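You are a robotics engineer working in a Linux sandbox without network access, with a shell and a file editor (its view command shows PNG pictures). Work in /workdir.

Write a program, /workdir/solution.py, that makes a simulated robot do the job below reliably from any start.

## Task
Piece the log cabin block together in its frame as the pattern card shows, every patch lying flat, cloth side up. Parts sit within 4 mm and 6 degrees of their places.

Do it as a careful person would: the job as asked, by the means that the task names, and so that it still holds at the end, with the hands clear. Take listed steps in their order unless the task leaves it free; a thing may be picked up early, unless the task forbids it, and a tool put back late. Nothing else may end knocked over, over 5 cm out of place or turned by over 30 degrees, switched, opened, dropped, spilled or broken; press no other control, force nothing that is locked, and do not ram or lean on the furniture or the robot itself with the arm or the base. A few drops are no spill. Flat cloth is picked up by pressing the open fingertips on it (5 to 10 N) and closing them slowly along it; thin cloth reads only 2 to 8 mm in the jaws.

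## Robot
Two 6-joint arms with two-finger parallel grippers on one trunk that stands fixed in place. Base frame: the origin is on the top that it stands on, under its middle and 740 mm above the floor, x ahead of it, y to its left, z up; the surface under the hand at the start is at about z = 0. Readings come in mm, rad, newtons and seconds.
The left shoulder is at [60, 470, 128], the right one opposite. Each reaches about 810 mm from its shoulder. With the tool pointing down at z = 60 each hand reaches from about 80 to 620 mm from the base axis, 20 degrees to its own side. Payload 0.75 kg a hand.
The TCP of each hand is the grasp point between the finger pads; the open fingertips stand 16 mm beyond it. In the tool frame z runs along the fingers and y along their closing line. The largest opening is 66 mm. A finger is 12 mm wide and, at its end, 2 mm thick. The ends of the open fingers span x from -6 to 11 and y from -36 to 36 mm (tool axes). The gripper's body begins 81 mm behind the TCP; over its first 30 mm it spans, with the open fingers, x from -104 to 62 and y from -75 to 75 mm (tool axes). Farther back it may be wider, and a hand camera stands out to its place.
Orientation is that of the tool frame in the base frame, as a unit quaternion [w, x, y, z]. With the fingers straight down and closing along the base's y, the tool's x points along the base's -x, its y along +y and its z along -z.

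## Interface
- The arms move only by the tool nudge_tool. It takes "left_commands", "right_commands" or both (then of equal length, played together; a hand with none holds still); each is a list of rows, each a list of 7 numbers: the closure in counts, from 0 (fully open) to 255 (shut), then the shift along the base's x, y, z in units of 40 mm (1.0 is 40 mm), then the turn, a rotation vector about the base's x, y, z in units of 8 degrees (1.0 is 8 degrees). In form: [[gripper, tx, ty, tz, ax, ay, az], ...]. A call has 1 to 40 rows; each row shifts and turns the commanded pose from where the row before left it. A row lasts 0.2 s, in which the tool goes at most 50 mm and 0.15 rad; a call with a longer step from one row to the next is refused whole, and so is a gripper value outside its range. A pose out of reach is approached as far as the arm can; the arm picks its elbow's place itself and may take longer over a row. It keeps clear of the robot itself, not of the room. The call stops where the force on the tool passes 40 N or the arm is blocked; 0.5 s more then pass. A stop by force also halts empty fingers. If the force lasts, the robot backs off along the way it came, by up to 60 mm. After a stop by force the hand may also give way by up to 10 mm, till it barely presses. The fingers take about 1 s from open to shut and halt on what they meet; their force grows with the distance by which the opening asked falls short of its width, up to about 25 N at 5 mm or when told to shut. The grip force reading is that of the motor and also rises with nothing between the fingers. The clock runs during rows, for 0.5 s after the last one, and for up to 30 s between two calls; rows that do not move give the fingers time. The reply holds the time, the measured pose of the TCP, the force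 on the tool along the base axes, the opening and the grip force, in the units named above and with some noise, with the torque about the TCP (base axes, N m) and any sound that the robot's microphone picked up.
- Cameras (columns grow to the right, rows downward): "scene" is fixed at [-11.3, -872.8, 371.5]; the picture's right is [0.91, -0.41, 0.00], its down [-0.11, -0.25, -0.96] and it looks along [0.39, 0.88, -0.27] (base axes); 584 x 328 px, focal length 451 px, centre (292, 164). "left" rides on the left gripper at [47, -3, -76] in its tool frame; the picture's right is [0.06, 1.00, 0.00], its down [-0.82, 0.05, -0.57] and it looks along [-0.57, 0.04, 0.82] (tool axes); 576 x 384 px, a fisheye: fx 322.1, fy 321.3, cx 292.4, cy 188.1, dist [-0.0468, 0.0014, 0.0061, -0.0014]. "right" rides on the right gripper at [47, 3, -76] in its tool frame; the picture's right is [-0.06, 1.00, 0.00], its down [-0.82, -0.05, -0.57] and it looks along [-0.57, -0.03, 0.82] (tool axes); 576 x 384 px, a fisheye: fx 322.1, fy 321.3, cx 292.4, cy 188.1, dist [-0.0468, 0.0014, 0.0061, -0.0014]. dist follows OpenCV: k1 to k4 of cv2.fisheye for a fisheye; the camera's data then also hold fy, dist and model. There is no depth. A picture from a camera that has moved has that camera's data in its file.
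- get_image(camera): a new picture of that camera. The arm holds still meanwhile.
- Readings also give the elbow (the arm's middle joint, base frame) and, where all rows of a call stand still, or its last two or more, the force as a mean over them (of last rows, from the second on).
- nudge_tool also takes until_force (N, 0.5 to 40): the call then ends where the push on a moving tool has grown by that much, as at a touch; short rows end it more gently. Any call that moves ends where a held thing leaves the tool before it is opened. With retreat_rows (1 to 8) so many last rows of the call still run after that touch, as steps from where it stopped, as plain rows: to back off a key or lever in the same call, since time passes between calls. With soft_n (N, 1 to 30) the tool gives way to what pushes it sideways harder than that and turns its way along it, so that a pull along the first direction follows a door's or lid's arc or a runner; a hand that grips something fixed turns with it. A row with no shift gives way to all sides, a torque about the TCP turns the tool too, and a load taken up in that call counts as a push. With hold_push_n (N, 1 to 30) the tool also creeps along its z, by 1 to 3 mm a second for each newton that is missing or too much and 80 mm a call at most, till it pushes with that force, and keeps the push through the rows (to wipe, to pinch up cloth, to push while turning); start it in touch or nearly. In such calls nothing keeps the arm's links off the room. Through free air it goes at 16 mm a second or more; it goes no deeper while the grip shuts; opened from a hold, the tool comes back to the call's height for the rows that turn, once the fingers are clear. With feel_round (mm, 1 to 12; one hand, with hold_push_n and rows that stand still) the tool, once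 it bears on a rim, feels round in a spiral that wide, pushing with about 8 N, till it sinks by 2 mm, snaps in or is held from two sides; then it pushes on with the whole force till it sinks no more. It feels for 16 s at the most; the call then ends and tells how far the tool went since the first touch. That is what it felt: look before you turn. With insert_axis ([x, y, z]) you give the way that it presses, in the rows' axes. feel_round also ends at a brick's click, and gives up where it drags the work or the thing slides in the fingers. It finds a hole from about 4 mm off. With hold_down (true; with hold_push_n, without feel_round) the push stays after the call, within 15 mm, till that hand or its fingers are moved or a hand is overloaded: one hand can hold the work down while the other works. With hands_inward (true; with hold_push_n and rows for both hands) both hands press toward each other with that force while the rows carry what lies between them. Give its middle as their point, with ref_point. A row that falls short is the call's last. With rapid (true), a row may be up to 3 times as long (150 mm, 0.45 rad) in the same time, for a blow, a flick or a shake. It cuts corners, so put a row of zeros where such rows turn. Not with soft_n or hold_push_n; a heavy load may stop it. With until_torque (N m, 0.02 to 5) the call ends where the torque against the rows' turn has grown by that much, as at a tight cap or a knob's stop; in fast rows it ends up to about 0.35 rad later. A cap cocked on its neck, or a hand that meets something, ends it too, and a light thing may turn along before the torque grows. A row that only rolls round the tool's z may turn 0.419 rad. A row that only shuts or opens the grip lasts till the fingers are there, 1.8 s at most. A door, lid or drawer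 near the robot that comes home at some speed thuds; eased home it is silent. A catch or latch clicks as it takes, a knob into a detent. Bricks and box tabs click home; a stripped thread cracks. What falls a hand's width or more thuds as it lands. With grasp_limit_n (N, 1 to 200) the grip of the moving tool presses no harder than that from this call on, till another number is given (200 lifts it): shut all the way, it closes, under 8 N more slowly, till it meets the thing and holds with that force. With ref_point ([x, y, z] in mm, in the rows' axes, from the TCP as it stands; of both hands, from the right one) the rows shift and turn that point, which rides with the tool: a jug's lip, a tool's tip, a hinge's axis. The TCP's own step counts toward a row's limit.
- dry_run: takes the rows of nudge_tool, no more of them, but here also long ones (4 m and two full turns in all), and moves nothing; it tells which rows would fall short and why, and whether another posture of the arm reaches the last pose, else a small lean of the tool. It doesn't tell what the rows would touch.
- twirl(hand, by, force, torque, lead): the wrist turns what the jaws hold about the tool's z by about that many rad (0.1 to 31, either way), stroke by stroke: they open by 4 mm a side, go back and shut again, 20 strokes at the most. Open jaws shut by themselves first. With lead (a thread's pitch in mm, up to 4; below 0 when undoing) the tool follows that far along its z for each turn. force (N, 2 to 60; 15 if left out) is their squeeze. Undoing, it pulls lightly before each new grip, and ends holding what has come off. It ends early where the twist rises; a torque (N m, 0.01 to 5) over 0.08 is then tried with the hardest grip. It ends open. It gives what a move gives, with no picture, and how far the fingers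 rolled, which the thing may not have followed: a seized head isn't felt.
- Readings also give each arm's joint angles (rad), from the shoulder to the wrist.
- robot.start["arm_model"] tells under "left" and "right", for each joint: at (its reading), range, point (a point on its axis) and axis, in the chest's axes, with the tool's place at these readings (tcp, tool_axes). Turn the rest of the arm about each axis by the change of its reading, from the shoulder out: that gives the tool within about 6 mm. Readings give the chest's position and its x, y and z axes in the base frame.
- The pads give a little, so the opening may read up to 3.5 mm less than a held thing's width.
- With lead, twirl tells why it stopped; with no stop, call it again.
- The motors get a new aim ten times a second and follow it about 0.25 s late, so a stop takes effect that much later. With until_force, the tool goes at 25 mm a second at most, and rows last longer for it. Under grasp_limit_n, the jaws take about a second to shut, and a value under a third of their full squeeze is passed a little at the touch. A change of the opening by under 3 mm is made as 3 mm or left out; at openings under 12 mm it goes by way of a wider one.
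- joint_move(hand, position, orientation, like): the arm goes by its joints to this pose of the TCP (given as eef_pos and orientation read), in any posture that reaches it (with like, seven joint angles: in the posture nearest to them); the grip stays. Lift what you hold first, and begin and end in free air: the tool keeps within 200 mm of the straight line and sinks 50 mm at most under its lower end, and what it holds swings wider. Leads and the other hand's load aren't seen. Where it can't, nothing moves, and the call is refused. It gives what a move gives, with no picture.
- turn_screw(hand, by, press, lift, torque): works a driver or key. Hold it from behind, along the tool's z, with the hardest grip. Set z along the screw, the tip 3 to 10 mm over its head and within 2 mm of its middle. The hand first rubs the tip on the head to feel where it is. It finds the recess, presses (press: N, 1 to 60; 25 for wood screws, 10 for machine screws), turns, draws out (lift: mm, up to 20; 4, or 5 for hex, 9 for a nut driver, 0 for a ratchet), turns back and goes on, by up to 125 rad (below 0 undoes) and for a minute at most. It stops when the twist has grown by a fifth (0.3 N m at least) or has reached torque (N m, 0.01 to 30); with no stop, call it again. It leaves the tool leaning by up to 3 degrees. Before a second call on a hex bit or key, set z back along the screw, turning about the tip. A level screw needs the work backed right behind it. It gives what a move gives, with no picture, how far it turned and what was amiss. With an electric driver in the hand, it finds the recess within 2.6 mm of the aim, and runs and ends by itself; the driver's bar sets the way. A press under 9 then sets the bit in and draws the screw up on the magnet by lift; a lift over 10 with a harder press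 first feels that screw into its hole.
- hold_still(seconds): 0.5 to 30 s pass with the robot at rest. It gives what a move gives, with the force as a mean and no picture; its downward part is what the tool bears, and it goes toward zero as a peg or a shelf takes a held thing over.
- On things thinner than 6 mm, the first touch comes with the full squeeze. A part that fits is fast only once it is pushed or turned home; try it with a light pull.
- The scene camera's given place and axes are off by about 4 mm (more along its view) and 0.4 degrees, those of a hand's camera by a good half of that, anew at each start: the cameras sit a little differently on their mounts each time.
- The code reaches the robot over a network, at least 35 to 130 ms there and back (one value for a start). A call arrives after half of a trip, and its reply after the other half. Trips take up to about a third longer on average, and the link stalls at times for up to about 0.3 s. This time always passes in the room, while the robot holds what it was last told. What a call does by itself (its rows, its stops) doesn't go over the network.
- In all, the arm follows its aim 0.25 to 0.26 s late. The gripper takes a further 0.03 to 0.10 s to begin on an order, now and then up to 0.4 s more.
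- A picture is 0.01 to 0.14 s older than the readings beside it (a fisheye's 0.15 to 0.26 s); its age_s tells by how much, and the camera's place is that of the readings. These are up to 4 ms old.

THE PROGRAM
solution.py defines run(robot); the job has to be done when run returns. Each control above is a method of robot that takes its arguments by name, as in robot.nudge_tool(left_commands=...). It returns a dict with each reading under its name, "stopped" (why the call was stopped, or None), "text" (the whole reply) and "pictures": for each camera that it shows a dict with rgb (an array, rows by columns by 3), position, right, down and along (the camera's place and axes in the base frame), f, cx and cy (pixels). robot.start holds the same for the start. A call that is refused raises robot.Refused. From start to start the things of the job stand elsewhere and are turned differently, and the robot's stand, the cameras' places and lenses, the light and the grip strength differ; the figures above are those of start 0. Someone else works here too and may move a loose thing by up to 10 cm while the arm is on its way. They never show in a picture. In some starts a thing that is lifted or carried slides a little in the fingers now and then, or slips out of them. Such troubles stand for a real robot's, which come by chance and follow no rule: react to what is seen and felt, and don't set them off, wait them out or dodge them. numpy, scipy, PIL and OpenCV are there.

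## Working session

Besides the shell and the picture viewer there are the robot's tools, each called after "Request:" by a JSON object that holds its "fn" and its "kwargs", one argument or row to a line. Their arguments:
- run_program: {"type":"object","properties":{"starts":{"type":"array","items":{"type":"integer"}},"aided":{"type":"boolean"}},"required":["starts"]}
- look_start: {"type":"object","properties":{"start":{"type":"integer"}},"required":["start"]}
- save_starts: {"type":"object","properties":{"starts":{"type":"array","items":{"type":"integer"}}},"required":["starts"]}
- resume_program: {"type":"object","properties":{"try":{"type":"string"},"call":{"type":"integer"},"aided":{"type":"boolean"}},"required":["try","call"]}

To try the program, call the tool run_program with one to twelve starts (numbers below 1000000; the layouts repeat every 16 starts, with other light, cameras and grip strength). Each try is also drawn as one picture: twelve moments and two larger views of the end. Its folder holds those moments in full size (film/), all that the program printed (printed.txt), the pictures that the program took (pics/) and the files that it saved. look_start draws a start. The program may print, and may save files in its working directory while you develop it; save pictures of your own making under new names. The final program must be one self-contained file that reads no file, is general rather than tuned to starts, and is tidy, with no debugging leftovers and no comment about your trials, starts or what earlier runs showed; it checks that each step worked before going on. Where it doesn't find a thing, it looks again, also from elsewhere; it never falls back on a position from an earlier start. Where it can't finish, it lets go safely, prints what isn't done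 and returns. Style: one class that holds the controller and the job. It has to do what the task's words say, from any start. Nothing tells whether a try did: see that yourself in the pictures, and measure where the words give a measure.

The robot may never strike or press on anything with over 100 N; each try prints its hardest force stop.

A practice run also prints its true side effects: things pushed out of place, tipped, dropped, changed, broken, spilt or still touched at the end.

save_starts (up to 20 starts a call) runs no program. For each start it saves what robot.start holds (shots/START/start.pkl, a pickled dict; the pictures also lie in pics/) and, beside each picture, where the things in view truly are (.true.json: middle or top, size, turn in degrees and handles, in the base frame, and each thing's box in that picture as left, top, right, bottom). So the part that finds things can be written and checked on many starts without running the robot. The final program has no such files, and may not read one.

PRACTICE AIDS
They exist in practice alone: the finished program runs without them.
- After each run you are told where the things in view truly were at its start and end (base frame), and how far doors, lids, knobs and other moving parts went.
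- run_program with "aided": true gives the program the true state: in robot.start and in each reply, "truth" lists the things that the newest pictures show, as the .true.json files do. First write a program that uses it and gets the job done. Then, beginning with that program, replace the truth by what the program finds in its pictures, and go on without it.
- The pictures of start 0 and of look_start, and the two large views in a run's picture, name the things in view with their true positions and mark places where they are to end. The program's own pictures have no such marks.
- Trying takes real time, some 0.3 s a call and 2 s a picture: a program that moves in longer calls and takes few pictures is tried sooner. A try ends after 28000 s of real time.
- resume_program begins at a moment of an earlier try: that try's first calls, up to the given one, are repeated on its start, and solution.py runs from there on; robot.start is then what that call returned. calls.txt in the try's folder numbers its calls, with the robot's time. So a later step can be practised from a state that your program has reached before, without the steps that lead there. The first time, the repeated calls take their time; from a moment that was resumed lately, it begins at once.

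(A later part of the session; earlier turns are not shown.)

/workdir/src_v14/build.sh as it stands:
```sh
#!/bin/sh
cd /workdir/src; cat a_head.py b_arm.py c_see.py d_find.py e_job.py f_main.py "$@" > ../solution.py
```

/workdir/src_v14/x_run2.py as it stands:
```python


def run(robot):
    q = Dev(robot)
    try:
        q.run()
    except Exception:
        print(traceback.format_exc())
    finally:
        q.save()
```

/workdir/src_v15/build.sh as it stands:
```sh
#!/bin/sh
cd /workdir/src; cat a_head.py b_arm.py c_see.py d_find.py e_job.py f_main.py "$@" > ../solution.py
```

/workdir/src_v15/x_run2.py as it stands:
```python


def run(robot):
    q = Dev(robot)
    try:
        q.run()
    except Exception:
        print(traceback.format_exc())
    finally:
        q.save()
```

```bash
cd /workdir; cat src/d_find.py
```

```text
    # ----------------------------------------------------------------- finding

    def overhead(self, view, height):
        """The picture laid out on a level plane: its places, their colours and which are in sight."""
        camera = self.camera(view)
        grid = GRAIN * (np.indices((SPAN, SPAN))[::-1].transpose(1, 2, 0) - (SPAN - 1) / 2)
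        places = np.dstack([camera[0][:2] + grid, np.full((SPAN, SPAN), height)])
        pixels = project(view.lens, camera, places)
        seen = sample(view.hidden, pixels, borderValue=1) == 0
        seen &= np.linalg.norm(grid, axis=-1) < min(1.4 * (camera[0][2] - height), GRAIN * SPAN / 2)
        return places, sample(cv2.GaussianBlur(view.image, (0, 0), 0.7), pixels), seen

    def sight_frame(self, view):
        """How well a square of dark bars stands out in a picture, and its pose."""
        places, colours, seen = self.overhead(view, THICK)
        beside, middle = round((OUTER - INNER) / GRAIN) + 3, round((OUTER + INNER) / 2 / GRAIN)
        sightings = []
        for yaw in np.radians(range(-45, 45, 3)):
            light, score = turned(log_colour(colours).mean(-1), yaw), 0
            for across in np.eye(2, dtype=int):
                ridge = np.minimum(moved_by(light, *beside * across), moved_by(light, *-beside * across)) - light
                ridge = np.clip(ridge / 0.4, 0, 1) * turned(seen, yaw)
                bars = np.sqrt(np.abs(cv2.blur(ridge, tuple(np.where(across, 3, 2 * middle).tolist()))))
                score = score + (moved_by(bars, *middle * across) + moved_by(bars, *-middle * across)) / 4
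            place = turned(places, yaw).reshape(-1, 3)[score.argmax()]
            sightings.append((score.max(), (place * [1.0, 1, 0], about_z(yaw))))
        return min(sightings, key=lambda sighting: -sighting[0])

    def on_bracket(self, places):
        near, far = np.sort(np.abs(carry(invert(self.frame.pose), places)[:, :2])).T
        return (near > BRACKET[0]) & (far > OUTER) & (far < BRACKET[1])

    def taken(self, view, places, colours):
        """From 0 to 1: how surely these places show a known thing, or have no room for a patch."""
        origin, boxes = self.camera(view)[0], self.boxes()
        due = render(origin, places - origin, boxes)
        standing = np.array([box.body is not None and box.pose[0][2] > FLOOR / 2 for box in boxes])[due.first]
        known = standing * (1 - unlikeness(colours, due.colours * view.table))
        foot = np.min([np.hypot(*(places - arm.shoulder)[:, :2].T) for arm in self.arms], axis=0) < FOOT
        no_room = (due.distance < 1 + 12 / (origin[2] - places[:, 2])) | foot | (np.abs(places[:, 1]) > TABLE_REACH)
        return np.max([no_room, 0.5 * known, 0.3 * self.on_bracket(places)], axis=0)

    def sight_patches(self, view, patches, height, bias=None):
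        """For each patch, how unlike its top the likeliest place at this height is, and the pose."""
        places, colours, seen = self.overhead(view, height - BEVEL[2])
        seen = cv2.erode(seen.astype(np.uint8), cv2.getStructuringElement(cv2.MORPH_ELLIPSE, (11, 11))) > 0
        flanks = [round((patch.half - patch.bevel)[1] / GRAIN) for patch in patches]
        wrong = np.zeros((len(patches), SPAN, SPAN), np.float32)
        if seen.any():
            taken = self.taken(view, places[seen], cv2.blur(colours, (6, 6))[seen])
            for i, (patch, flank) in enumerate(zip(patches, flanks)):
                inner = cv2.blur(colours, (2 * flank - 4,) * 2)[seen]
                wrong[i, seen] = 2 * np.maximum(unlikeness(inner, patch.colours[5] * view.table), taken)
            wrong[:, seen] += bias(places[seen]) if bias else 0
        best = [(np.inf, None)] * len(patches)
        for yaw in np.radians(range(0, 180, 4)):
            image, visible, steps = turned(colours, yaw), turned(seen, yaw) > 0.99, []
            for band, across in (((9, 1), (0, 1)), ((1, 7), (1, 0))):
                mean = log_colour(cv2.blur(image, band))
                step = moved_by(mean, *across) - moved_by(mean, *np.negative(across))
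                steps.append(np.sqrt(np.einsum("ijc,ijc->ij", step, step)))
            for i, (patch, flank) in enumerate(zip(patches, flanks)):
                due = float(np.clip(0.5 * np.linalg.norm(np.log(patch.colours[5])), 0.06, 0.12))
                side, end = (cv2.exp(step / -due) for step in steps)
                cells = turned(wrong[i], yaw) + 0.6 * (moved_by(side, 0, flank) + moved_by(side, 0, -flank))
                cells[~visible] = 1.5
                middles = range(5 - 5 * patch.cells, 5 * patch.cells, 10)
                cost = sum(moved_by(cells, middle) for middle in middles) / patch.cells
                for middle, outward in ((middles[0], -5), (middles[-1], 5)):
                    cost += moved_by(np.where(visible, 0.5 * moved_by(end, outward), 0.4), middle)
                if cost.min() < best[i][0]:
                    x, y, _ = turned(places, yaw).reshape(-1, 3)[cost.argmin()]
                    best[i] = cost.min(), lying(patch, x, y, yaw, max(0, height - 2 * patch.half[2]))
        return best

    def sight_card(self, view, feet):
        """Among cards standing at these places (x, y, yaw), the one most like a log cabin block."""
        camera, image = self.camera(view), cv2.blur(view.image, (7, 7))
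        across = np.add.outer(range(-3, 4), (-0.33, 0.33)).ravel()
        cells = lattice(across, across, 0)
        points = cells * DRAWING_CELL + np.r_[DRAWING_AT, 0]
        cards = [compose((np.array([x, y, 0]), about_z(yaw) @ about_y(-CARD_SLOPE)), (CARD_HALF * [1, 0, 0], np.eye(3)))
                 for x, y, yaw in feet]
        pixels = project(view.lens, camera, np.array([carry(card, points) for card in cards]))
        hidden = sample(view.hidden, pixels, borderValue=1) > 0
        costs = np.array([np.where(hidden, 0.6, sample(unlikeness(image, patch.cloth * view.table), pixels))
                          for patch in self.patches])
        best = SimpleNamespace(cost=np.inf)
        for quarter, sense in itertools.product(range(4), (-1, 1)):
            slots = log_cabin(quarter, sense)
            covers = [(np.abs((cells * PITCH - [x, y, 0]) @ about_z(yaw)) < patch.half).all(1)
                      for (x, y, yaw), patch in zip(slots, self.patches)]
            fits = costs @ np.array(covers, np.float32).T
            twins = [np.flatnonzero([patch.cells == length for patch in self.patches]) for length in range(1, 8)]
            choices = [np.array([fits[order, :, twin].sum(0) for order in (twin, twin[::-1])]) for twin in twins]
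            total = sum(choice.min(0) for choice in choices) / len(cells)
            i = total.argmin()
            if total[i] < best.cost:
                order = np.concatenate([twin[::1 - 2 * choice[:, i].argmin()] for twin, choice in zip(twins, choices)])
                best = SimpleNamespace(cost=total[i], foot=feet[i], card=cards[i], hidden=hidden[i].mean(),
                                       slots=[slots[k] for k in order])
        return best

    def find_frame(self, arm):
        """Look over the middle of the table till the frame shows."""
        for heading, (x, y) in itertools.product((-1.0, 0.7), ((350, 0), (350, 140), (350, -140), (220, 0))):
            score, pose = self.sight_frame(self.snap(self.face([arm], np.array([x, y, 0]), 380, heading, 0.3)))
            if score > 0.55:
                return self.put(self.frame, pose, (40, 40, 0.1, 0.001, 0.001, 0.2))
        raise Trouble("the frame is not found")

    def first_fit(self, arm, heading):
        """Fit an arm's errors to one view of the frame, which is known only roughly; returns that view."""
        view = self.snap(self.face([arm], self.frame.pose[0], 380, heading, 0.3))
        if not self.find_fingertips(view):
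            raise Trouble(f"the {arm.name} camera does not make out the fingertips")
        guess = twist_to(self.frame.pose, self.sight_frame(view)[1])
        guess[5] = wrap(guess[5], np.pi / 2)
        fits = [self.match(view, guess + offset) for offset in lattice((0, -14, 14), (0, -14, 14), 0, 0, 0, 0)]
        best = max(fits, key=lambda fit: fit.share)
        if best.share < 0.6:
            raise Trouble(f"the {arm.name} camera's picture does not fit the frame")
        self.keep(best)
        return view

    def calibrate(self, arm):
        """Learn the arm's errors from views all round the frame; returns the table's colour in its camera."""
        side, is_first = np.sign(arm.shoulder[1]), self.frame.pose is None
        for start in (-1.0, -0.3, -1.7, 1.2):
            with reported():
                arm.errors = AS_READ.copy()
                self.doubt[arm.index] = self.doubt[:, arm.index] = 0
                self.doubt[arm.index, arm.index] = np.diag(ARM_DOUBT ** 2)
                if is_first:
                    self.find_frame(arm)
                view = self.first_fit(arm, side * start)
                fits = [self.look(self.face([arm], self.frame.pose[0], 300, side * heading, slant), share=0.65)
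                        for heading, slant in ((0.7, 0.3), (-2.6, 0.4), (2.1, 0.0))]
                if fits.count(None) < 2:
                    return view.table
        raise Trouble(f"the {arm.name} arm's errors could not be learnt")

    def read_card(self, arm, table):
        """Find the pattern card behind the frame, and read each patch's slot from its drawing."""
        def best_card(point, feet):
            view = self.snap(self.face([arm], point, 430, 0, 0.9))
            view.table = table
            foot = self.sight_card(view, feet).foot
            near = lattice(range(-12, 13, 3), range(-12, 13, 3), np.radians(range(-6, 7, 2)))
            return self.sight_card(view, foot + near)

        for ahead, aside in itertools.product((300, 220), (0, 150, -150)):
            x, y, _ = self.frame.pose[0] + [ahead, aside, 0]
            feet = [x, y, 0] + lattice(range(-220, 60, 12), range(-220, 220, 12), np.radians(range(-24, 25, 8)))
            with reported():
                best = best_card(np.array([x, y + DRAWING_AT[1], 100]), feet)
                if best.cost < 0.55 and best.hidden > 0.03:
                    best = best_card(carry(best.card, np.r_[DRAWING_AT, 0]), feet)
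                if best.cost < 0.35 and best.hidden < 0.2:
                    self.card = best.card
                    for patch, slot in zip(self.patches, best.slots):
                        patch.slot = slot
                    return
        raise Trouble("the pattern card is not found")

    @staticmethod
    def freedom(patch):
        """How a patch that has fallen or been pushed may be off, in its own axes."""
        return np.array([3, 3, 4, 0.2, 5 / patch.half[0], min(0.15, 3 / patch.half[0])])

    def scan(self, point):
        """Look at a point; take up the patches that show plainly, and note the others' likely places."""
        missing = [patch for patch in reversed(self.patches) if patch.pose is None]
        if not missing:
            return
        view = self.snap(self.face(self.arms, point, 380))
        for patch, (cost, pose) in zip(missing, self.sight_patches(view, missing, THICK)):
            patch.hints.append(SimpleNamespace(cost=cost, place=pose[0]))
            if cost < 0.3 and self.heights(pose[0][None], patch)[0] < THICK / 2:
                self.put(patch, pose, 3 * RESTING)
        fit = self.match(view)
        mistaken = [patch for patch in missing if patch.pose is not None and not self.confirms(fit, patch)]
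        for patch in mistaken:
            patch.pose = None
        self.keep(self.match(view) if mistaken else fit)

    def guesses(self, view, patch, point, ruled_out=()):
        """For each way up, the likeliest first: how unlike the patch the best place near a point is, and the pose."""
        def bias(places):
            cost = np.hypot(*(places - point)[:, :2].T) / 500
            for pose in ruled_out:
                cost += (np.abs(carry(invert(pose), places))[:, :2] < (patch.half[0] + 5, 12)).all(1)
            return cost

        def afloat(form, pose):
            spine = carry(pose, lattice(np.linspace(-1, 1, 15), 0, 0) * form.half)
            under = self.heights(spine, patch, pose[0][2])
            return abs(pose[0][2] - form.half[2] - max(under[7], (under[:7].max() + under[8:].max()) / 2))

        forms = [SimpleNamespace(cells=patch.cells, **shape(patch, up)) for up in ("cloth", "side", "wood")]
        sightings = [self.sight_patches(view, forms, base + THICK, bias) for base in (0, FLOOR, 17, FLOOR + THICK)]
        guesses = [min((SimpleNamespace(cost=cost + 0.04 * max(0, afloat(form, pose) - 3), up=form.up, pose=pose)
                        for cost, pose in options), key=by_cost) for form, *options in zip(forms, *sightings)]
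        return sorted(guesses, key=by_cost)

    def evidence(self, view, patch):
        """For each face of a patch in sight, how much better its pixels are explained with the patch than without."""
        camera, boxes = self.camera(view), self.boxes()
        ends = project(view.lens, camera, carry(patch.pose, corners(patch.half)))
        pixels = np.argwhere(view.hidden[::2, ::2] == 0)[:, ::-1] * 2.0
        pixels = pixels[((pixels > ends.min(0)) & (pixels < ends.max(0))).all(1)]
        if not len(pixels):
            return []
        directions, seen = rays(view.lens, camera, pixels), sample(view.image, pixels)
        there, gone = (render(camera[0], directions, scene)
                       for scene in (boxes, [box for box in boxes if box.body is not patch]))
        gain = unlikeness(seen, gone.colours * view.table) - unlikeness(seen, there.colours * view.table)
        faces = [gain[(there.distance < gone.distance) & (there.face == face)] for face in range(6)]
        return [(face.mean(), min(len(face) / 40, 1)) for face in faces if len(face)]

    def try_out(self, patch, up, pose, views):
        """Fit a patch with this face up to several views: what speaks against it there, and its pose."""
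        vars(patch).update(shape(patch, up))
        self.put(patch, pose, self.freedom(patch))
        shares = []
        for view in views:
            fit = self.match(view)
            patch.pose = shifted(patch.pose, fit.change[patch.index])
            self.doubt[patch.index, patch.index] = fit.doubt[patch.index, patch.index]
            shares += [share for share in fit.support.get(patch.name, []) if share is not None]
        bottom = carry(patch.pose, lattice(np.linspace(-1, 1, 9), (-1, 0, 1), -1) * (patch.half - [4, 4, 0]))
        gaps = bottom[:, 2] - self.heights(bottom, patch, patch.pose[0][2])
        gains, weights = np.transpose([(0, 0.5)] + [face for view in views for face in self.evidence(view, patch)])
        cost = (RARITY[up] + 1 - sum(shares) / max(len(shares), 6) - 0.5 * np.average(gains, weights=weights)
                + 0.04 * min(np.maximum(-gaps - 2, 0).mean(), 8) + 0.01 * max(gaps.min() - 3, 0)
                + 0.4 * np.mean([self.print_belies(view, patch) for view in views])
                + 0.15 * (up == "side" and patch.pose[1][:, 0] @ patch.roll_axis < 0))
        pose, patch.pose = patch.pose, None
        return SimpleNamespace(cost=cost, up=up, pose=pose)

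    def trials(self, patch, point, views):
        """Try a patch in its slot and wherever the views suggest; on its side it may face either way, and lean."""
        def alike(a, b):
            return (a.up == b.up and np.allclose(a.pose[0], b.pose[0], atol=4)
                    and abs(wrap(yaw_of(a.pose[1]) - yaw_of(b.pose[1]), np.pi)) < 0.05)

        yield self.try_out(patch, "cloth", self.slot_pose(patch), views)
        tried, top = [], np.array([0, 0, WIDTH / 2])
        for i, view in enumerate(views):
            guesses = self.guesses(view, patch, point)
            for guess in guesses + self.guesses(view, patch, point, [guesses[0].pose]):
                if guess.cost < 1.4 and not any(alike(guess, other) for other in tried):
                    tried.append(guess)
                    for roll, spin in lattice((0, -0.7, 0.7), (0, np.pi)) if guess.up == "side" else [(0, 0)]:
                        axes = about_z(spin) @ turn([roll, 0, 0])
                        pose = compose(guess.pose, (top - axes @ top, axes))
                        yield self.try_out(patch, guess.up, pose, views[i:] + views[:i])

    def identify(self, patch, point, veer, limit):
        """Look at a place from three sides, and take up the trial that these views bear out best."""
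        views = [self.snap(self.face(self.arms, point, 220 + patch.half[0], veer + step, 0.35))
                 for step in (-2.1, 0, 2.1)]
        best = SimpleNamespace(cost=np.inf)
        for trial in self.trials(patch, point, views):
            best = min(best, trial, key=by_cost)
            if best.up == "cloth" and best.cost < 0.15:
                break
        if best.cost < limit:
            vars(patch).update(shape(patch, best.up), roll_axis=np.zeros(3))
            self.put(patch, best.pose, 0)
            with reported():
                self.measure(patch)
        return patch.pose is not None

    def find(self, patch):
        """Search for a patch where it was or seemed to be, then all over the table; then again, less strictly."""
        hints = sorted(patch.hints, key=by_cost)[:2]
        for veer, gate, limit in ((0.0, 1.0, 0.45), (1.0, 1.3, 0.56)):
            for hint in hints:
                if self.identify(patch, hint.place, veer, limit):
                    return
            for station in STATIONS:
                view = self.snap(self.face(self.arms, station, 380, 2 * veer or None))
                guess = self.guesses(view, patch, station)[0]
                if guess.cost < gate and self.identify(patch, guess.pose[0], veer, limit):
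                    return
        patch.hints, patch.tries = hints, patch.tries + 8
        raise Trouble(f"the {patch.name} patch is not found")

    def flat_pose(self, patch):
        """The patch's pose if it lies flat on what is under its middle, else None."""
        position, axes = patch.pose
        flat = lying(patch, *position[:2], yaw_of(axes), self.heights(position[None], patch, position[2])[0])
        lifts = (carry(patch.pose, corners(patch.half)) - carry(flat, corners(patch.half)))[:, 2]
        return flat if lifts.min() > -8 and (lifts.max() < 4.5 or lifts.mean() < 1.5) else None

    @staticmethod
    def rim_of(patch):
        """Points round a patch's top, with a margin."""
        return carry(patch.pose, lattice(np.linspace(-1, 1, 5), (-1, 1), 1) * (patch.half + [6, 6, 0]))

    def flatten(self, patch, flat):
        """Tell the filter that a patch has the height and the tilt of this flat pose."""
        rows = np.arange(len(self.doubt))[patch.index][2:5]
        gain = self.doubt[:, rows] @ np.linalg.inv(self.doubt[np.ix_(rows, rows)] + np.diag(RESTING[2:5] ** 2))
        self.keep(SimpleNamespace(change=gain @ twist_to(patch.pose, flat)[2:5],
                                  doubt=self.doubt - gain @ self.doubt[rows]))

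    def unsettle(self, patch):
        """Allow for a patch having fallen or been pushed; with nothing to lean on, it still lies flat."""
        self.loosen(patch, self.freedom(patch))
        position, axes = patch.pose
        for flat in self.free_spots(patch, [lying(patch, *position[:2], yaw_of(axes))], margin=(5, 5, 0)):
            self.flatten(patch, flat)

    def measure(self, patch):
        """Look at a patch from where the hand is and from other sides, to learn how it lies."""
        self.unsettle(patch)
        self.look(self.active, patch)
        heading, found = heading_of(self.tool(self.active)), 0
        for step in (2.3, -2.3, 0):
            arm = self.face(self.arms, self.rim_of(patch), 150 + 1.3 * patch.half[0], heading + step, 0.45)
            if self.look(arm, patch):
                flat, found = self.flat_pose(patch), found + 1
                if flat is not None:
                    self.flatten(patch, flat)
                if flat is not None or found > 1 and carry(patch.pose, corners(patch.half))[:, 2].min() > -5:
                    patch.unsure = False
                    return
        self.lose(patch, "is not where it should be")
```

```bash
cd /workdir; cp -r src src_v16; cd src; ./build.sh x_dev1.py x_run2.py
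```

```text
(no output)
```

Request:
{"fn": "run_program", "kwargs": {
  "starts": [94,95,96,97,98,99,100,101,102,103,104,105],
  "aided": true
}}

```text
start 94: the program ran to its end; ended at 1339 s after 651 calls; force stops 0; side effects: none; picture: runs/038_start94/film.png
truly, at the start (base frame, mm): red patch square middle [319.0, 252.0, 9.0], turned 90.0 degrees; cream patch square middle [414.0, -275.0, 9.0], turned -62.0 degrees; yellow patch strip middle [405.0, 419.0, 9.0], turned -98.0 degrees; green patch strip middle [418.0, -195.0, 9.0], turned 60.0 degrees; teal patch strip middle [247.0, -408.0, 9.0], turned -165.0 degrees; pink patch strip middle [465.0, 179.0, 9.0], turned -156.0 degrees; white patch strip middle [189.0, 22.0, 9.0], turned -70.0 degrees; blue patch strip middle [277.0, 451.0, 9.0], turned -155.0 degrees; purple patch strip middle [481.0, 317.0, 9.0], turned -173.0 degrees; orange patch strip middle [518.0, -411.0, 9.0], turned 177.0 degrees; beige patch strip middle [196.0, 293.0, 9.0], turned -45.0 degrees; brown patch strip middle [146.0, -148.0, 9.0], turned -30.0 degrees; black patch strip middle [229.0, 173.0, 9.0], turned -2.0 degrees; block frame middle [360.0, 5.0, 9.0], turned -90.0 degrees; pattern card middle [663.0, 18.0, 133.0], turned -89.0 degrees
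truly, at the end (base frame, mm): red patch square middle [361.0, 6.0, 17.0], turned -90.0 degrees; cream patch square middle [361.0, -25.0, 17.0], turned 0.0 degrees; yellow patch strip middle [390.0, -9.0, 17.0], turned -89.0 degrees; green patch strip middle [375.0, 36.0, 17.0], turned -180.0 degrees; teal patch strip middle [334.0, 5.0, 17.0], turned -90.0 degrees; pink patch strip middle [360.0, -53.0, 17.0], turned -180.0 degrees; white patch strip middle [418.0, -10.0, 17.0], turned 90.0 degrees; blue patch strip middle [375.0, 63.0, 17.0], turned -180.0 degrees; purple patch strip middle [303.0, 4.0, 17.0], turned 90.0 degrees; orange patch strip middle [360.0, -80.0, 17.0], turned -180.0 degrees; beige patch strip middle [446.0, -7.0, 17.0], turned 90.0 degrees; brown patch strip middle [373.0, 90.0, 17.0], turned 0.0 degrees; black patch strip middle [276.0, 6.0, 17.0], turned -90.0 degrees
the blue patch slipped out of the fingers
the yellow patch is not where it was
The block is pieced together.

start 95: the program ran to its end; ended at 929 s after 515 calls; force stops 0; side effects: none; picture: runs/038_start95/film.png
truly, at the start (base frame, mm): red patch square middle [447.0, 376.0, 9.0], turned -74.0 degrees; cream patch square middle [534.0, -354.0, 9.0], turned -141.0 degrees; yellow patch strip middle [534.0, 251.0, 9.0], turned -63.0 degrees; green patch strip middle [475.0, -355.0, 9.0], turned 65.0 degrees; teal patch strip middle [209.0, -366.0, 9.0], turned -86.0 degrees; pink patch strip middle [544.0, 373.0, 9.0], turned 165.0 degrees; white patch strip middle [243.0, -162.0, 9.0], turned -17.0 degrees; blue patch strip middle [158.0, 30.0, 9.0], turned -78.0 degrees; purple patch strip middle [190.0, 420.0, 9.0], turned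 76.0 degrees; orange patch strip middle [380.0, -339.0, 9.0], turned 82.0 degrees; beige patch strip middle [325.0, 284.0, 9.0], turned 26.0 degrees; brown patch strip middle [314.0, -226.0, 9.0], turned -2.0 degrees; black patch strip middle [261.0, 187.0, 9.0], turned -175.0 degrees; block frame middle [360.0, 5.0, 9.0], turned -90.0 degrees; pattern card middle [686.0, 11.0, 133.0], turned -92.0 degrees
truly, at the end (base frame, mm): red patch square middle [360.0, 6.0, 17.0], turned -90.0 degrees; cream patch square middle [363.0, -21.0, 17.0], turned -90.0 degrees; yellow patch strip middle [391.0, -10.0, 17.0], turned -90.0 degrees; green patch strip middle [375.0, 34.0, 17.0], turned 180.0 degrees; teal patch strip middle [332.0, 6.0, 17.0], turned 90.0 degrees; pink patch strip middle [361.0, -53.0, 17.0], turned 0.0 degrees; white patch strip middle [419.0, -9.0, 17.0], turned -90.0 degrees; blue patch strip middle [375.0, 63.0, 17.0], turned 0.0 degrees; purple patch strip middle [305.0, 7.0, 17.0], turned -90.0 degrees; orange patch strip middle [361.0, -80.0, 17.0], turned 0.0 degrees; beige patch strip middle [446.0, -9.0, 17.0], turned 90.0 degrees; brown patch strip middle [374.0, 90.0, 17.0], turned 180.0 degrees; black patch strip middle [276.0, 5.0, 17.0], turned 90.0 degrees
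the blue patch is not where it was
The block is pieced together.

start 96: the program ran to its end; ended at 895 s after 498 calls; force stops 0; side effects: none; picture: runs/038_start96/film.png
truly, at the start (base frame, mm): red patch square middle [516.0, -73.0, 9.0], turned -160.0 degrees; cream patch square middle [390.0, -148.0, 9.0], turned 84.0 degrees; yellow patch strip middle [220.0, 389.0, 9.0], turned 78.0 degrees; green patch strip middle [499.0, -381.0, 9.0], turned -113.0 degrees; teal patch strip middle [531.0, -273.0, 9.0], turned -98.0 degrees; pink patch strip middle [525.0, 365.0, 9.0], turned -39.0 degrees; white patch strip middle [439.0, -254.0, 9.0], turned 38.0 degrees; blue patch strip middle [372.0, 520.0, 9.0], turned -153.0 degrees; purple patch strip middle [531.0, 208.0, 9.0], turned 91.0 degrees; orange patch strip middle [256.0, -180.0, 9.0], turned -30.0 degrees; beige patch strip middle [363.0, 319.0, 9.0], turned -30.0 degrees; brown patch strip middle [269.0, -359.0, 9.0], turned 177.0 degrees; black patch strip middle [261.0, 176.0, 9.0], turned 2.0 degrees; block frame middle [360.0, 5.0, 9.0], turned -90.0 degrees; pattern card middle [676.0, 16.0, 133.0], turned -90.0 degrees
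truly, at the end (base frame, mm): red patch square middle [361.0, 4.0, 17.0], turned -91.0 degrees; cream patch square middle [361.0, -23.0, 17.0], turned 89.0 degrees; yellow patch strip middle [390.0, -10.0, 17.0], turned -91.0 degrees; green patch strip middle [374.0, 33.0, 17.0], turned 0.0 degrees; teal patch strip middle [331.0, 5.0, 17.0], turned -90.0 degrees; pink patch strip middle [363.0, -50.0, 17.0], turned -1.0 degrees; white patch strip middle [419.0, -8.0, 17.0], turned -90.0 degrees; blue patch strip middle [374.0, 62.0, 17.0], turned -180.0 degrees; purple patch strip middle [304.0, 4.0, 17.0], turned 90.0 degrees; orange patch strip middle [360.0, -81.0, 17.0], turned 0.0 degrees; beige patch strip middle [446.0, -10.0, 17.0], turned 90.0 degrees; brown patch strip middle [375.0, 89.0, 17.0], turned 0.0 degrees; black patch strip middle [276.0, 4.0, 17.0], turned -90.0 degrees
the yellow patch slipped out of the fingers
The block is pieced together.

start 97: the program ran to its end; ended at 1608 s after 720 calls; force stops 0; side effects: none; picture: runs/038_start97/film.png
truly, at the start (base frame, mm): red patch square middle [397.0, 136.0, 9.0], turned -163.0 degrees; cream patch square middle [248.0, -490.0, 9.0], turned 178.0 degrees; yellow patch strip middle [477.0, 89.0, 9.0], turned -42.0 degrees; green patch strip middle [329.0, -507.0, 9.0], turned -2.0 degrees; teal patch strip middle [449.0, -271.0, 9.0], turned 76.0 degrees; pink patch strip middle [384.0, 367.0, 9.0], turned 5.0 degrees; white patch strip middle [298.0, -247.0, 9.0], turned -3.0 degrees; blue patch strip middle [240.0, 196.0, 9.0], turned 133.0 degrees; purple patch strip middle [213.0, 335.0, 9.0], turned -29.0 degrees; orange patch strip middle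 [511.0, -489.0, 9.0], turned -105.0 degrees; beige patch strip middle [430.0, 249.0, 9.0], turned -14.0 degrees; brown patch strip middle [276.0, -348.0, 9.0], turned -14.0 degrees; black patch strip middle [261.0, 63.0, 9.0], turned -3.0 degrees; block frame middle [360.0, -95.0, 9.0], turned -90.0 degrees; peg board middle [335.0, 830.0, 12.0], turned -90.0 degrees
truly, at the end (base frame, mm): red patch square middle [360.0, -93.0, 17.0], turned 0.0 degrees; cream patch square middle [360.0, -123.0, 17.0], turned -90.0 degrees; yellow patch strip middle [390.0, -108.0, 17.0], turned -90.0 degrees; green patch strip middle [375.0, -64.0, 17.0], turned 0.0 degrees; teal patch strip middle [330.0, -96.0, 17.0], turned 90.0 degrees; pink patch strip middle [358.0, -152.0, 17.0], turned -180.0 degrees; white patch strip middle [418.0, -108.0, 17.0], turned 90.0 degrees; blue patch strip middle [373.0, -37.0, 17.0], turned 0.0 degrees; purple patch strip middle [302.0, -93.0, 17.0], turned 90.0 degrees; orange patch strip middle [360.0, -179.0, 17.0], turned -180.0 degrees; beige patch strip middle [445.0, -108.0, 17.0], turned -90.0 degrees; brown patch strip middle [372.0, -9.0, 17.0], turned -180.0 degrees; black patch strip middle [275.0, -95.0, 17.0], turned -90.0 degrees; peg board middle [335.0, 830.0, 12.0], turned -90.0 degrees
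the beige patch is not where it should be
the beige patch is not where it should be
the beige patch is not where it was
the beige patch is not where it should be
the right hand does not get down to [ 447. -111.   41.]
the beige patch is not where it should be
the beige patch is not where it should be
the beige patch is not where it should be
the beige patch is not where it should be
the beige patch is not where it should be
The block is pieced together.

start 98: the program ran to its end; ended at 802 s after 454 calls; force stops 0; side effects: none; picture: runs/038_start98/film.png
truly, at the start (base frame, mm): red patch square middle [386.0, 418.0, 9.0], turned 39.0 degrees; cream patch square middle [299.0, -179.0, 9.0], turned 119.0 degrees; yellow patch strip middle [591.0, 325.0, 9.0], turned 85.0 degrees; green patch strip middle [517.0, -371.0, 9.0], turned 89.0 degrees; teal patch strip middle [460.0, -395.0, 9.0], turned 95.0 degrees; pink patch strip middle [423.0, 282.0, 9.0], turned 155.0 degrees; white patch strip middle [140.0, -99.0, 9.0], turned -81.0 degrees; blue patch strip middle [217.0, 229.0, 9.0], turned 12.0 degrees; purple patch strip middle [263.0, 397.0, 9.0], turned -137.0 degrees; orange patch strip middle [276.0, -322.0, 9.0], turned -103.0 degrees; beige patch strip middle [231.0, 299.0, 9.0], turned -4.0 degrees; brown patch strip middle [429.0, -260.0, 9.0], turned 170.0 degrees; black patch strip middle [394.0, 197.0, 9.0], turned 1.0 degrees; block frame middle [360.0, 5.0, 9.0], turned -90.0 degrees; pattern card middle [687.0, -35.0, 133.0], turned -96.0 degrees
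truly, at the end (base frame, mm): red patch square middle [360.0, 4.0, 17.0], turned 90.0 degrees; cream patch square middle [359.0, -25.0, 17.0], turned -180.0 degrees; yellow patch strip middle [390.0, -10.0, 17.0], turned -90.0 degrees; green patch strip middle [375.0, 34.0, 17.0], turned -180.0 degrees; teal patch strip middle [331.0, 5.0, 17.0], turned 90.0 degrees; pink patch strip middle [361.0, -54.0, 17.0], turned 0.0 degrees; white patch strip middle [418.0, -9.0, 17.0], turned 90.0 degrees; blue patch strip middle [374.0, 62.0, 17.0], turned 0.0 degrees; purple patch strip middle [303.0, 4.0, 17.0], turned 90.0 degrees; orange patch strip middle [361.0, -81.0, 17.0], turned -180.0 degrees; beige patch strip middle [446.0, -9.0, 17.0], turned 90.0 degrees; brown patch strip middle [374.0, 90.0, 17.0], turned 0.0 degrees; black patch strip middle [276.0, 4.0, 17.0], turned -90.0 degrees
the orange patch slipped out of the fingers
the pink patch slipped out of the fingers
The block is pieced together.

start 99: the program ran to its end; ended at 805 s after 449 calls; force stops 0; side effects: none; picture: runs/038_start99/film.png
truly, at the start (base frame, mm): red patch square middle [494.0, 200.0, 9.0], turned 127.0 degrees; cream patch square middle [520.0, -125.0, 9.0], turned -100.0 degrees; yellow patch strip middle [474.0, 410.0, 9.0], turned -58.0 degrees; green patch strip middle [616.0, -313.0, 9.0], turned -59.0 degrees; teal patch strip middle [516.0, -241.0, 9.0], turned 92.0 degrees; pink patch strip middle [158.0, 53.0, 9.0], turned 84.0 degrees; white patch strip middle [114.0, -55.0, 9.0], turned -164.0 degrees; blue patch strip middle [150.0, 286.0, 9.0], turned 99.0 degrees; purple patch strip middle [313.0, 432.0, 9.0], turned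 -93.0 degrees; orange patch strip middle [334.0, -378.0, 9.0], turned 177.0 degrees; beige patch strip middle [438.0, 281.0, 9.0], turned 12.0 degrees; brown patch strip middle [396.0, -254.0, 9.0], turned -66.0 degrees; black patch strip middle [338.0, 191.0, 9.0], turned 2.0 degrees; block frame middle [360.0, 5.0, 9.0], turned -90.0 degrees; pattern card middle [655.0, -23.0, 133.0], turned -92.0 degrees
truly, at the end (base frame, mm): red patch square middle [361.0, 4.0, 17.0], turned 0.0 degrees; cream patch square middle [361.0, -26.0, 17.0], turned 89.0 degrees; yellow patch strip middle [389.0, -11.0, 17.0], turned 90.0 degrees; green patch strip middle [374.0, 34.0, 17.0], turned 180.0 degrees; teal patch strip middle [331.0, 3.0, 17.0], turned 91.0 degrees; pink patch strip middle [360.0, -53.0, 17.0], turned 0.0 degrees; white patch strip middle [419.0, -9.0, 17.0], turned 90.0 degrees; blue patch strip middle [374.0, 62.0, 17.0], turned -179.0 degrees; purple patch strip middle [303.0, 4.0, 17.0], turned -90.0 degrees; orange patch strip middle [361.0, -81.0, 17.0], turned -180.0 degrees; beige patch strip middle [446.0, -9.0, 17.0], turned 90.0 degrees; brown patch strip middle [374.0, 90.0, 17.0], turned 0.0 degrees; black patch strip middle [275.0, 5.0, 17.0], turned -90.0 degrees
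The block is pieced together.

start 100: the program ran to its end; ended at 723 s after 414 calls; force stops 0; side effects: none; picture: runs/038_start100/film.png
truly, at the start (base frame, mm): red patch square middle [269.0, 434.0, 9.0], turned 37.0 degrees; cream patch square middle [467.0, -151.0, 9.0], turned -58.0 degrees; yellow patch strip middle [549.0, 300.0, 9.0], turned -172.0 degrees; green patch strip middle [520.0, -265.0, 9.0], turned -102.0 degrees; teal patch strip middle [369.0, -218.0, 9.0], turned 9.0 degrees; pink patch strip middle [412.0, 345.0, 9.0], turned 80.0 degrees; white patch strip middle [248.0, -190.0, 9.0], turned -19.0 degrees; blue patch strip middle [316.0, 311.0, 9.0], turned 113.0 degrees; purple patch strip middle [437.0, 494.0, 9.0], turned 63.0 degrees; orange patch strip middle [209.0, -348.0, 9.0], turned 122.0 degrees; beige patch strip middle [206.0, 302.0, 9.0], turned 64.0 degrees; brown patch strip middle [182.0, -34.0, 9.0], turned 72.0 degrees; black patch strip middle [417.0, 201.0, 9.0], turned 9.0 degrees; block frame middle [360.0, 5.0, 9.0], turned -90.0 degrees; pattern card middle [657.0, 14.0, 133.0], turned -90.0 degrees
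truly, at the end (base frame, mm): red patch square middle [361.0, 5.0, 17.0], turned -90.0 degrees; cream patch square middle [360.0, -26.0, 17.0], turned 0.0 degrees; yellow patch strip middle [390.0, -10.0, 17.0], turned 90.0 degrees; green patch strip middle [374.0, 33.0, 17.0], turned 0.0 degrees; teal patch strip middle [330.0, 5.0, 17.0], turned 90.0 degrees; pink patch strip middle [360.0, -53.0, 17.0], turned 0.0 degrees; white patch strip middle [418.0, -9.0, 17.0], turned -90.0 degrees; blue patch strip middle [375.0, 62.0, 17.0], turned -180.0 degrees; purple patch strip middle [303.0, 4.0, 17.0], turned -90.0 degrees; orange patch strip middle [361.0, -81.0, 17.0], turned 0.0 degrees; beige patch strip middle [446.0, -9.0, 17.0], turned -90.0 degrees; brown patch strip middle [373.0, 90.0, 17.0], turned -180.0 degrees; black patch strip middle [276.0, 5.0, 17.0], turned -90.0 degrees
The block is pieced together.

start 101: the program ran to its end; ended at 820 s after 460 calls; force stops 0; side effects: none; picture: runs/038_start101/film.png
truly, at the start (base frame, mm): red patch square middle [246.0, 269.0, 9.0], turned 34.0 degrees; cream patch square middle [128.0, -193.0, 9.0], turned -164.0 degrees; yellow patch strip middle [336.0, 396.0, 9.0], turned -52.0 degrees; green patch strip middle [466.0, -210.0, 9.0], turned -137.0 degrees; teal patch strip middle [476.0, -35.0, 9.0], turned 83.0 degrees; pink patch strip middle [463.0, 169.0, 9.0], turned 81.0 degrees; white patch strip middle [312.0, -157.0, 9.0], turned -13.0 degrees; blue patch strip middle [349.0, 256.0, 9.0], turned -155.0 degrees; purple patch strip middle [471.0, 450.0, 9.0], turned 14.0 degrees; orange patch strip middle [210.0, -325.0, 9.0], turned -139.0 degrees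; beige patch strip middle [117.0, 284.0, 9.0], turned 171.0 degrees; brown patch strip middle [339.0, -367.0, 9.0], turned 95.0 degrees; black patch strip middle [228.0, 171.0, 9.0], turned 1.0 degrees; block frame middle [310.0, 5.0, 9.0], turned -90.0 degrees; pattern card middle [641.0, 29.0, 133.0], turned -95.0 degrees
truly, at the end (base frame, mm): red patch square middle [310.0, 5.0, 17.0], turned -1.0 degrees; cream patch square middle [310.0, -25.0, 17.0], turned 180.0 degrees; yellow patch strip middle [340.0, -11.0, 17.0], turned -90.0 degrees; green patch strip middle [325.0, 34.0, 17.0], turned 180.0 degrees; teal patch strip middle [280.0, 4.0, 17.0], turned -90.0 degrees; pink patch strip middle [311.0, -53.0, 17.0], turned 0.0 degrees; white patch strip middle [368.0, -9.0, 17.0], turned 90.0 degrees; blue patch strip middle [325.0, 62.0, 17.0], turned -180.0 degrees; purple patch strip middle [253.0, 3.0, 17.0], turned -90.0 degrees; orange patch strip middle [311.0, -81.0, 17.0], turned -180.0 degrees; beige patch strip middle [396.0, -9.0, 17.0], turned -90.0 degrees; brown patch strip middle [323.0, 90.0, 17.0], turned -180.0 degrees; black patch strip middle [225.0, 3.0, 17.0], turned -90.0 degrees
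the red patch is not where it was
The block is pieced together.

start 102: the program ran to its end; ended at 943 s after 529 calls; force stops 0; side effects: none; picture: runs/038_start102/film.png
truly, at the start (base frame, mm): red patch square middle [203.0, 210.0, 9.0], turned 79.0 degrees; cream patch square middle [223.0, -501.0, 9.0], turned 148.0 degrees; yellow patch strip middle [551.0, 283.0, 9.0], turned -79.0 degrees; green patch strip middle [558.0, -345.0, 9.0], turned -168.0 degrees; teal patch strip middle [384.0, -400.0, 9.0], turned 124.0 degrees; pink patch strip middle [318.0, 358.0, 9.0], turned 62.0 degrees; white patch strip middle [237.0, -381.0, 9.0], turned 172.0 degrees; blue patch strip middle [151.0, 296.0, 9.0], turned 130.0 degrees; purple patch strip middle [455.0, 371.0, 9.0], turned 17.0 degrees; orange patch strip middle [309.0, -260.0, 9.0], turned -3.0 degrees; beige patch strip middle [354.0, 196.0, 9.0], turned -177.0 degrees; brown patch strip middle [407.0, -311.0, 9.0], turned 2.0 degrees; black patch strip middle [231.0, 93.0, 9.0], turned -23.0 degrees; block frame middle [360.0, -95.0, 9.0], turned -90.0 degrees; pattern card middle [637.0, -49.0, 133.0], turned -102.0 degrees
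truly, at the end (base frame, mm): red patch square middle [360.0, -93.0, 17.0], turned -88.0 degrees; cream patch square middle [359.0, -123.0, 17.0], turned -93.0 degrees; yellow patch strip middle [389.0, -107.0, 17.0], turned -90.0 degrees; green patch strip middle [374.0, -65.0, 17.0], turned -180.0 degrees; teal patch strip middle [331.0, -94.0, 17.0], turned -91.0 degrees; pink patch strip middle [361.0, -152.0, 17.0], turned -179.0 degrees; white patch strip middle [418.0, -108.0, 17.0], turned -90.0 degrees; blue patch strip middle [374.0, -36.0, 17.0], turned 0.0 degrees; purple patch strip middle [302.0, -94.0, 17.0], turned 90.0 degrees; orange patch strip middle [360.0, -179.0, 17.0], turned 0.0 degrees; beige patch strip middle [445.0, -107.0, 17.0], turned 90.0 degrees; brown patch strip middle [374.0, -9.0, 17.0], turned 180.0 degrees; black patch strip middle [275.0, -95.0, 17.0], turned -90.0 degrees
The block is pieced together.

start 103: the program ran to its end; ended at 869 s after 479 calls; force stops 0; side effects: none; picture: runs/038_start103/film.png
truly, at the start (base frame, mm): red patch square middle [494.0, 160.0, 9.0], turned 143.0 degrees; cream patch square middle [464.0, -189.0, 9.0], turned 92.0 degrees; yellow patch strip middle [310.0, 458.0, 9.0], turned 78.0 degrees; green patch strip middle [514.0, -395.0, 9.0], turned -1.0 degrees; teal patch strip middle [401.0, -273.0, 9.0], turned 163.0 degrees; pink patch strip middle [287.0, 365.0, 9.0], turned -20.0 degrees; white patch strip middle [253.0, -185.0, 9.0], turned -20.0 degrees; blue patch strip middle [602.0, 263.0, 9.0], turned 6.0 degrees; purple patch strip middle [444.0, 368.0, 9.0], turned -106.0 degrees; orange patch strip middle [381.0, -387.0, 9.0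], turned -48.0 degrees; beige patch strip middle [297.0, 305.0, 9.0], turned 2.0 degrees; brown patch strip middle [190.0, -308.0, 9.0], turned -162.0 degrees; black patch strip middle [309.0, 216.0, 9.0], turned -25.0 degrees; block frame middle [360.0, 5.0, 9.0], turned -90.0 degrees; pattern card middle [670.0, -47.0, 133.0], turned -98.0 degrees
truly, at the end (base frame, mm): red patch square middle [362.0, 6.0, 17.0], turned -2.0 degrees; cream patch square middle [360.0, -25.0, 17.0], turned -177.0 degrees; yellow patch strip middle [391.0, -10.0, 17.0], turned 88.0 degrees; green patch strip middle [375.0, 34.0, 17.0], turned 180.0 degrees; teal patch strip middle [331.0, 5.0, 17.0], turned -90.0 degrees; pink patch strip middle [360.0, -53.0, 17.0], turned -179.0 degrees; white patch strip middle [419.0, -9.0, 17.0], turned -90.0 degrees; blue patch strip middle [375.0, 62.0, 17.0], turned 0.0 degrees; purple patch strip middle [303.0, 5.0, 17.0], turned -90.0 degrees; orange patch strip middle [361.0, -81.0, 17.0], turned 0.0 degrees; beige patch strip middle [446.0, -9.0, 17.0], turned 90.0 degrees; brown patch strip middle [374.0, 90.0, 17.0], turned 0.0 degrees; black patch strip middle [276.0, 5.0, 17.0], turned -90.0 degrees
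the brown patch slipped out of the fingers
the brown patch slipped out of the fingers
The block is pieced together.

start 104: the program ran to its end; ended at 824 s after 465 calls; force stops 0; side effects: none; picture: runs/038_start104/film.png
truly, at the start (base frame, mm): red patch square middle [429.0, 341.0, 9.0], turned 21.0 degrees; cream patch square middle [461.0, -146.0, 9.0], turned 59.0 degrees; yellow patch strip middle [403.0, 493.0, 9.0], turned 2.0 degrees; green patch strip middle [437.0, -363.0, 9.0], turned -139.0 degrees; teal patch strip middle [517.0, -146.0, 9.0], turned -89.0 degrees; pink patch strip middle [334.0, 406.0, 9.0], turned 131.0 degrees; white patch strip middle [339.0, -301.0, 9.0], turned -1.0 degrees; blue patch strip middle [190.0, 232.0, 9.0], turned -92.0 degrees; purple patch strip middle [550.0, 401.0, 9.0], turned 57.0 degrees; orange patch strip middle [365.0, -224.0, 9.0], turned -166.0 degrees; beige patch strip middle [357.0, 271.0, 9.0], turned 0.0 degrees; brown patch strip middle [137.0, -301.0, 9.0], turned 159.0 degrees; black patch strip middle [343.0, 199.0, 9.0], turned 10.0 degrees; block frame middle [360.0, 5.0, 9.0], turned -90.0 degrees; pattern card middle [666.0, 47.0, 133.0], turned -85.0 degrees
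truly, at the end (base frame, mm): red patch square middle [359.0, 5.0, 17.0], turned -180.0 degrees; cream patch square middle [360.0, -25.0, 17.0], turned 90.0 degrees; yellow patch strip middle [389.0, -10.0, 17.0], turned 91.0 degrees; green patch strip middle [374.0, 35.0, 17.0], turned 0.0 degrees; teal patch strip middle [330.0, 5.0, 17.0], turned -90.0 degrees; pink patch strip middle [360.0, -53.0, 17.0], turned 0.0 degrees; white patch strip middle [419.0, -8.0, 17.0], turned -90.0 degrees; blue patch strip middle [375.0, 63.0, 17.0], turned 0.0 degrees; purple patch strip middle [302.0, 5.0, 17.0], turned -90.0 degrees; orange patch strip middle [360.0, -80.0, 17.0], turned -180.0 degrees; beige patch strip middle [446.0, -10.0, 17.0], turned 90.0 degrees; brown patch strip middle [373.0, 90.0, 17.0], turned 0.0 degrees; black patch strip middle [275.0, 5.0, 17.0], turned -90.0 degrees
The block is pieced together.

start 105: the program ran to its end; ended at 1401 s after 701 calls; force stops 0; side effects: none; picture: runs/038_start105/film.png
truly, at the start (base frame, mm): red patch square middle [322.0, 357.0, 9.0], turned 72.0 degrees; cream patch square middle [589.0, -236.0, 9.0], turned 124.0 degrees; yellow patch strip middle [495.0, 223.0, 9.0], turned -15.0 degrees; green patch strip middle [92.0, -128.0, 9.0], turned 165.0 degrees; teal patch strip middle [111.0, -281.0, 9.0], turned -112.0 degrees; pink patch strip middle [460.0, 455.0, 9.0], turned -172.0 degrees; white patch strip middle [168.0, -112.0, 9.0], turned -83.0 degrees; blue patch strip middle [286.0, 237.0, 9.0], turned 8.0 degrees; purple patch strip middle [211.0, 362.0, 9.0], turned 4.0 degrees; orange patch strip middle [441.0, -392.0, 9.0], turned -44.0 degrees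; beige patch strip middle [395.0, 298.0, 9.0], turned -3.0 degrees; brown patch strip middle [416.0, -174.0, 9.0], turned 160.0 degrees; black patch strip middle [386.0, 159.0, 9.0], turned -2.0 degrees; block frame middle [360.0, 5.0, 9.0], turned -90.0 degrees; pattern card middle [671.0, 86.0, 133.0], turned -95.0 degrees
truly, at the end (base frame, mm): red patch square middle [361.0, 5.0, 17.0], turned -90.0 degrees; cream patch square middle [361.0, -25.0, 17.0], turned -180.0 degrees; yellow patch strip middle [389.0, -10.0, 17.0], turned -90.0 degrees; green patch strip middle [373.0, 33.0, 17.0], turned 0.0 degrees; teal patch strip middle [331.0, 5.0, 17.0], turned -90.0 degrees; pink patch strip middle [361.0, -53.0, 17.0], turned 0.0 degrees; white patch strip middle [419.0, -8.0, 17.0], turned 90.0 degrees; blue patch strip middle [375.0, 62.0, 17.0], turned -180.0 degrees; purple patch strip middle [303.0, 4.0, 17.0], turned -90.0 degrees; orange patch strip middle [361.0, -81.0, 17.0], turned 0.0 degrees; beige patch strip middle [446.0, -8.0, 17.0], turned 90.0 degrees; brown patch strip middle [374.0, 90.0, 17.0], turned 0.0 degrees; black patch strip middle [275.0, 5.0, 17.0], turned -90.0 degrees
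the blue patch slipped out of the fingers
the blue patch slipped out of the fingers
the blue patch slipped out of the fingers
the white patch slipped out of the fingers
the teal patch slipped out of the fingers
the teal patch is not where it was
The block is pieced together.
```

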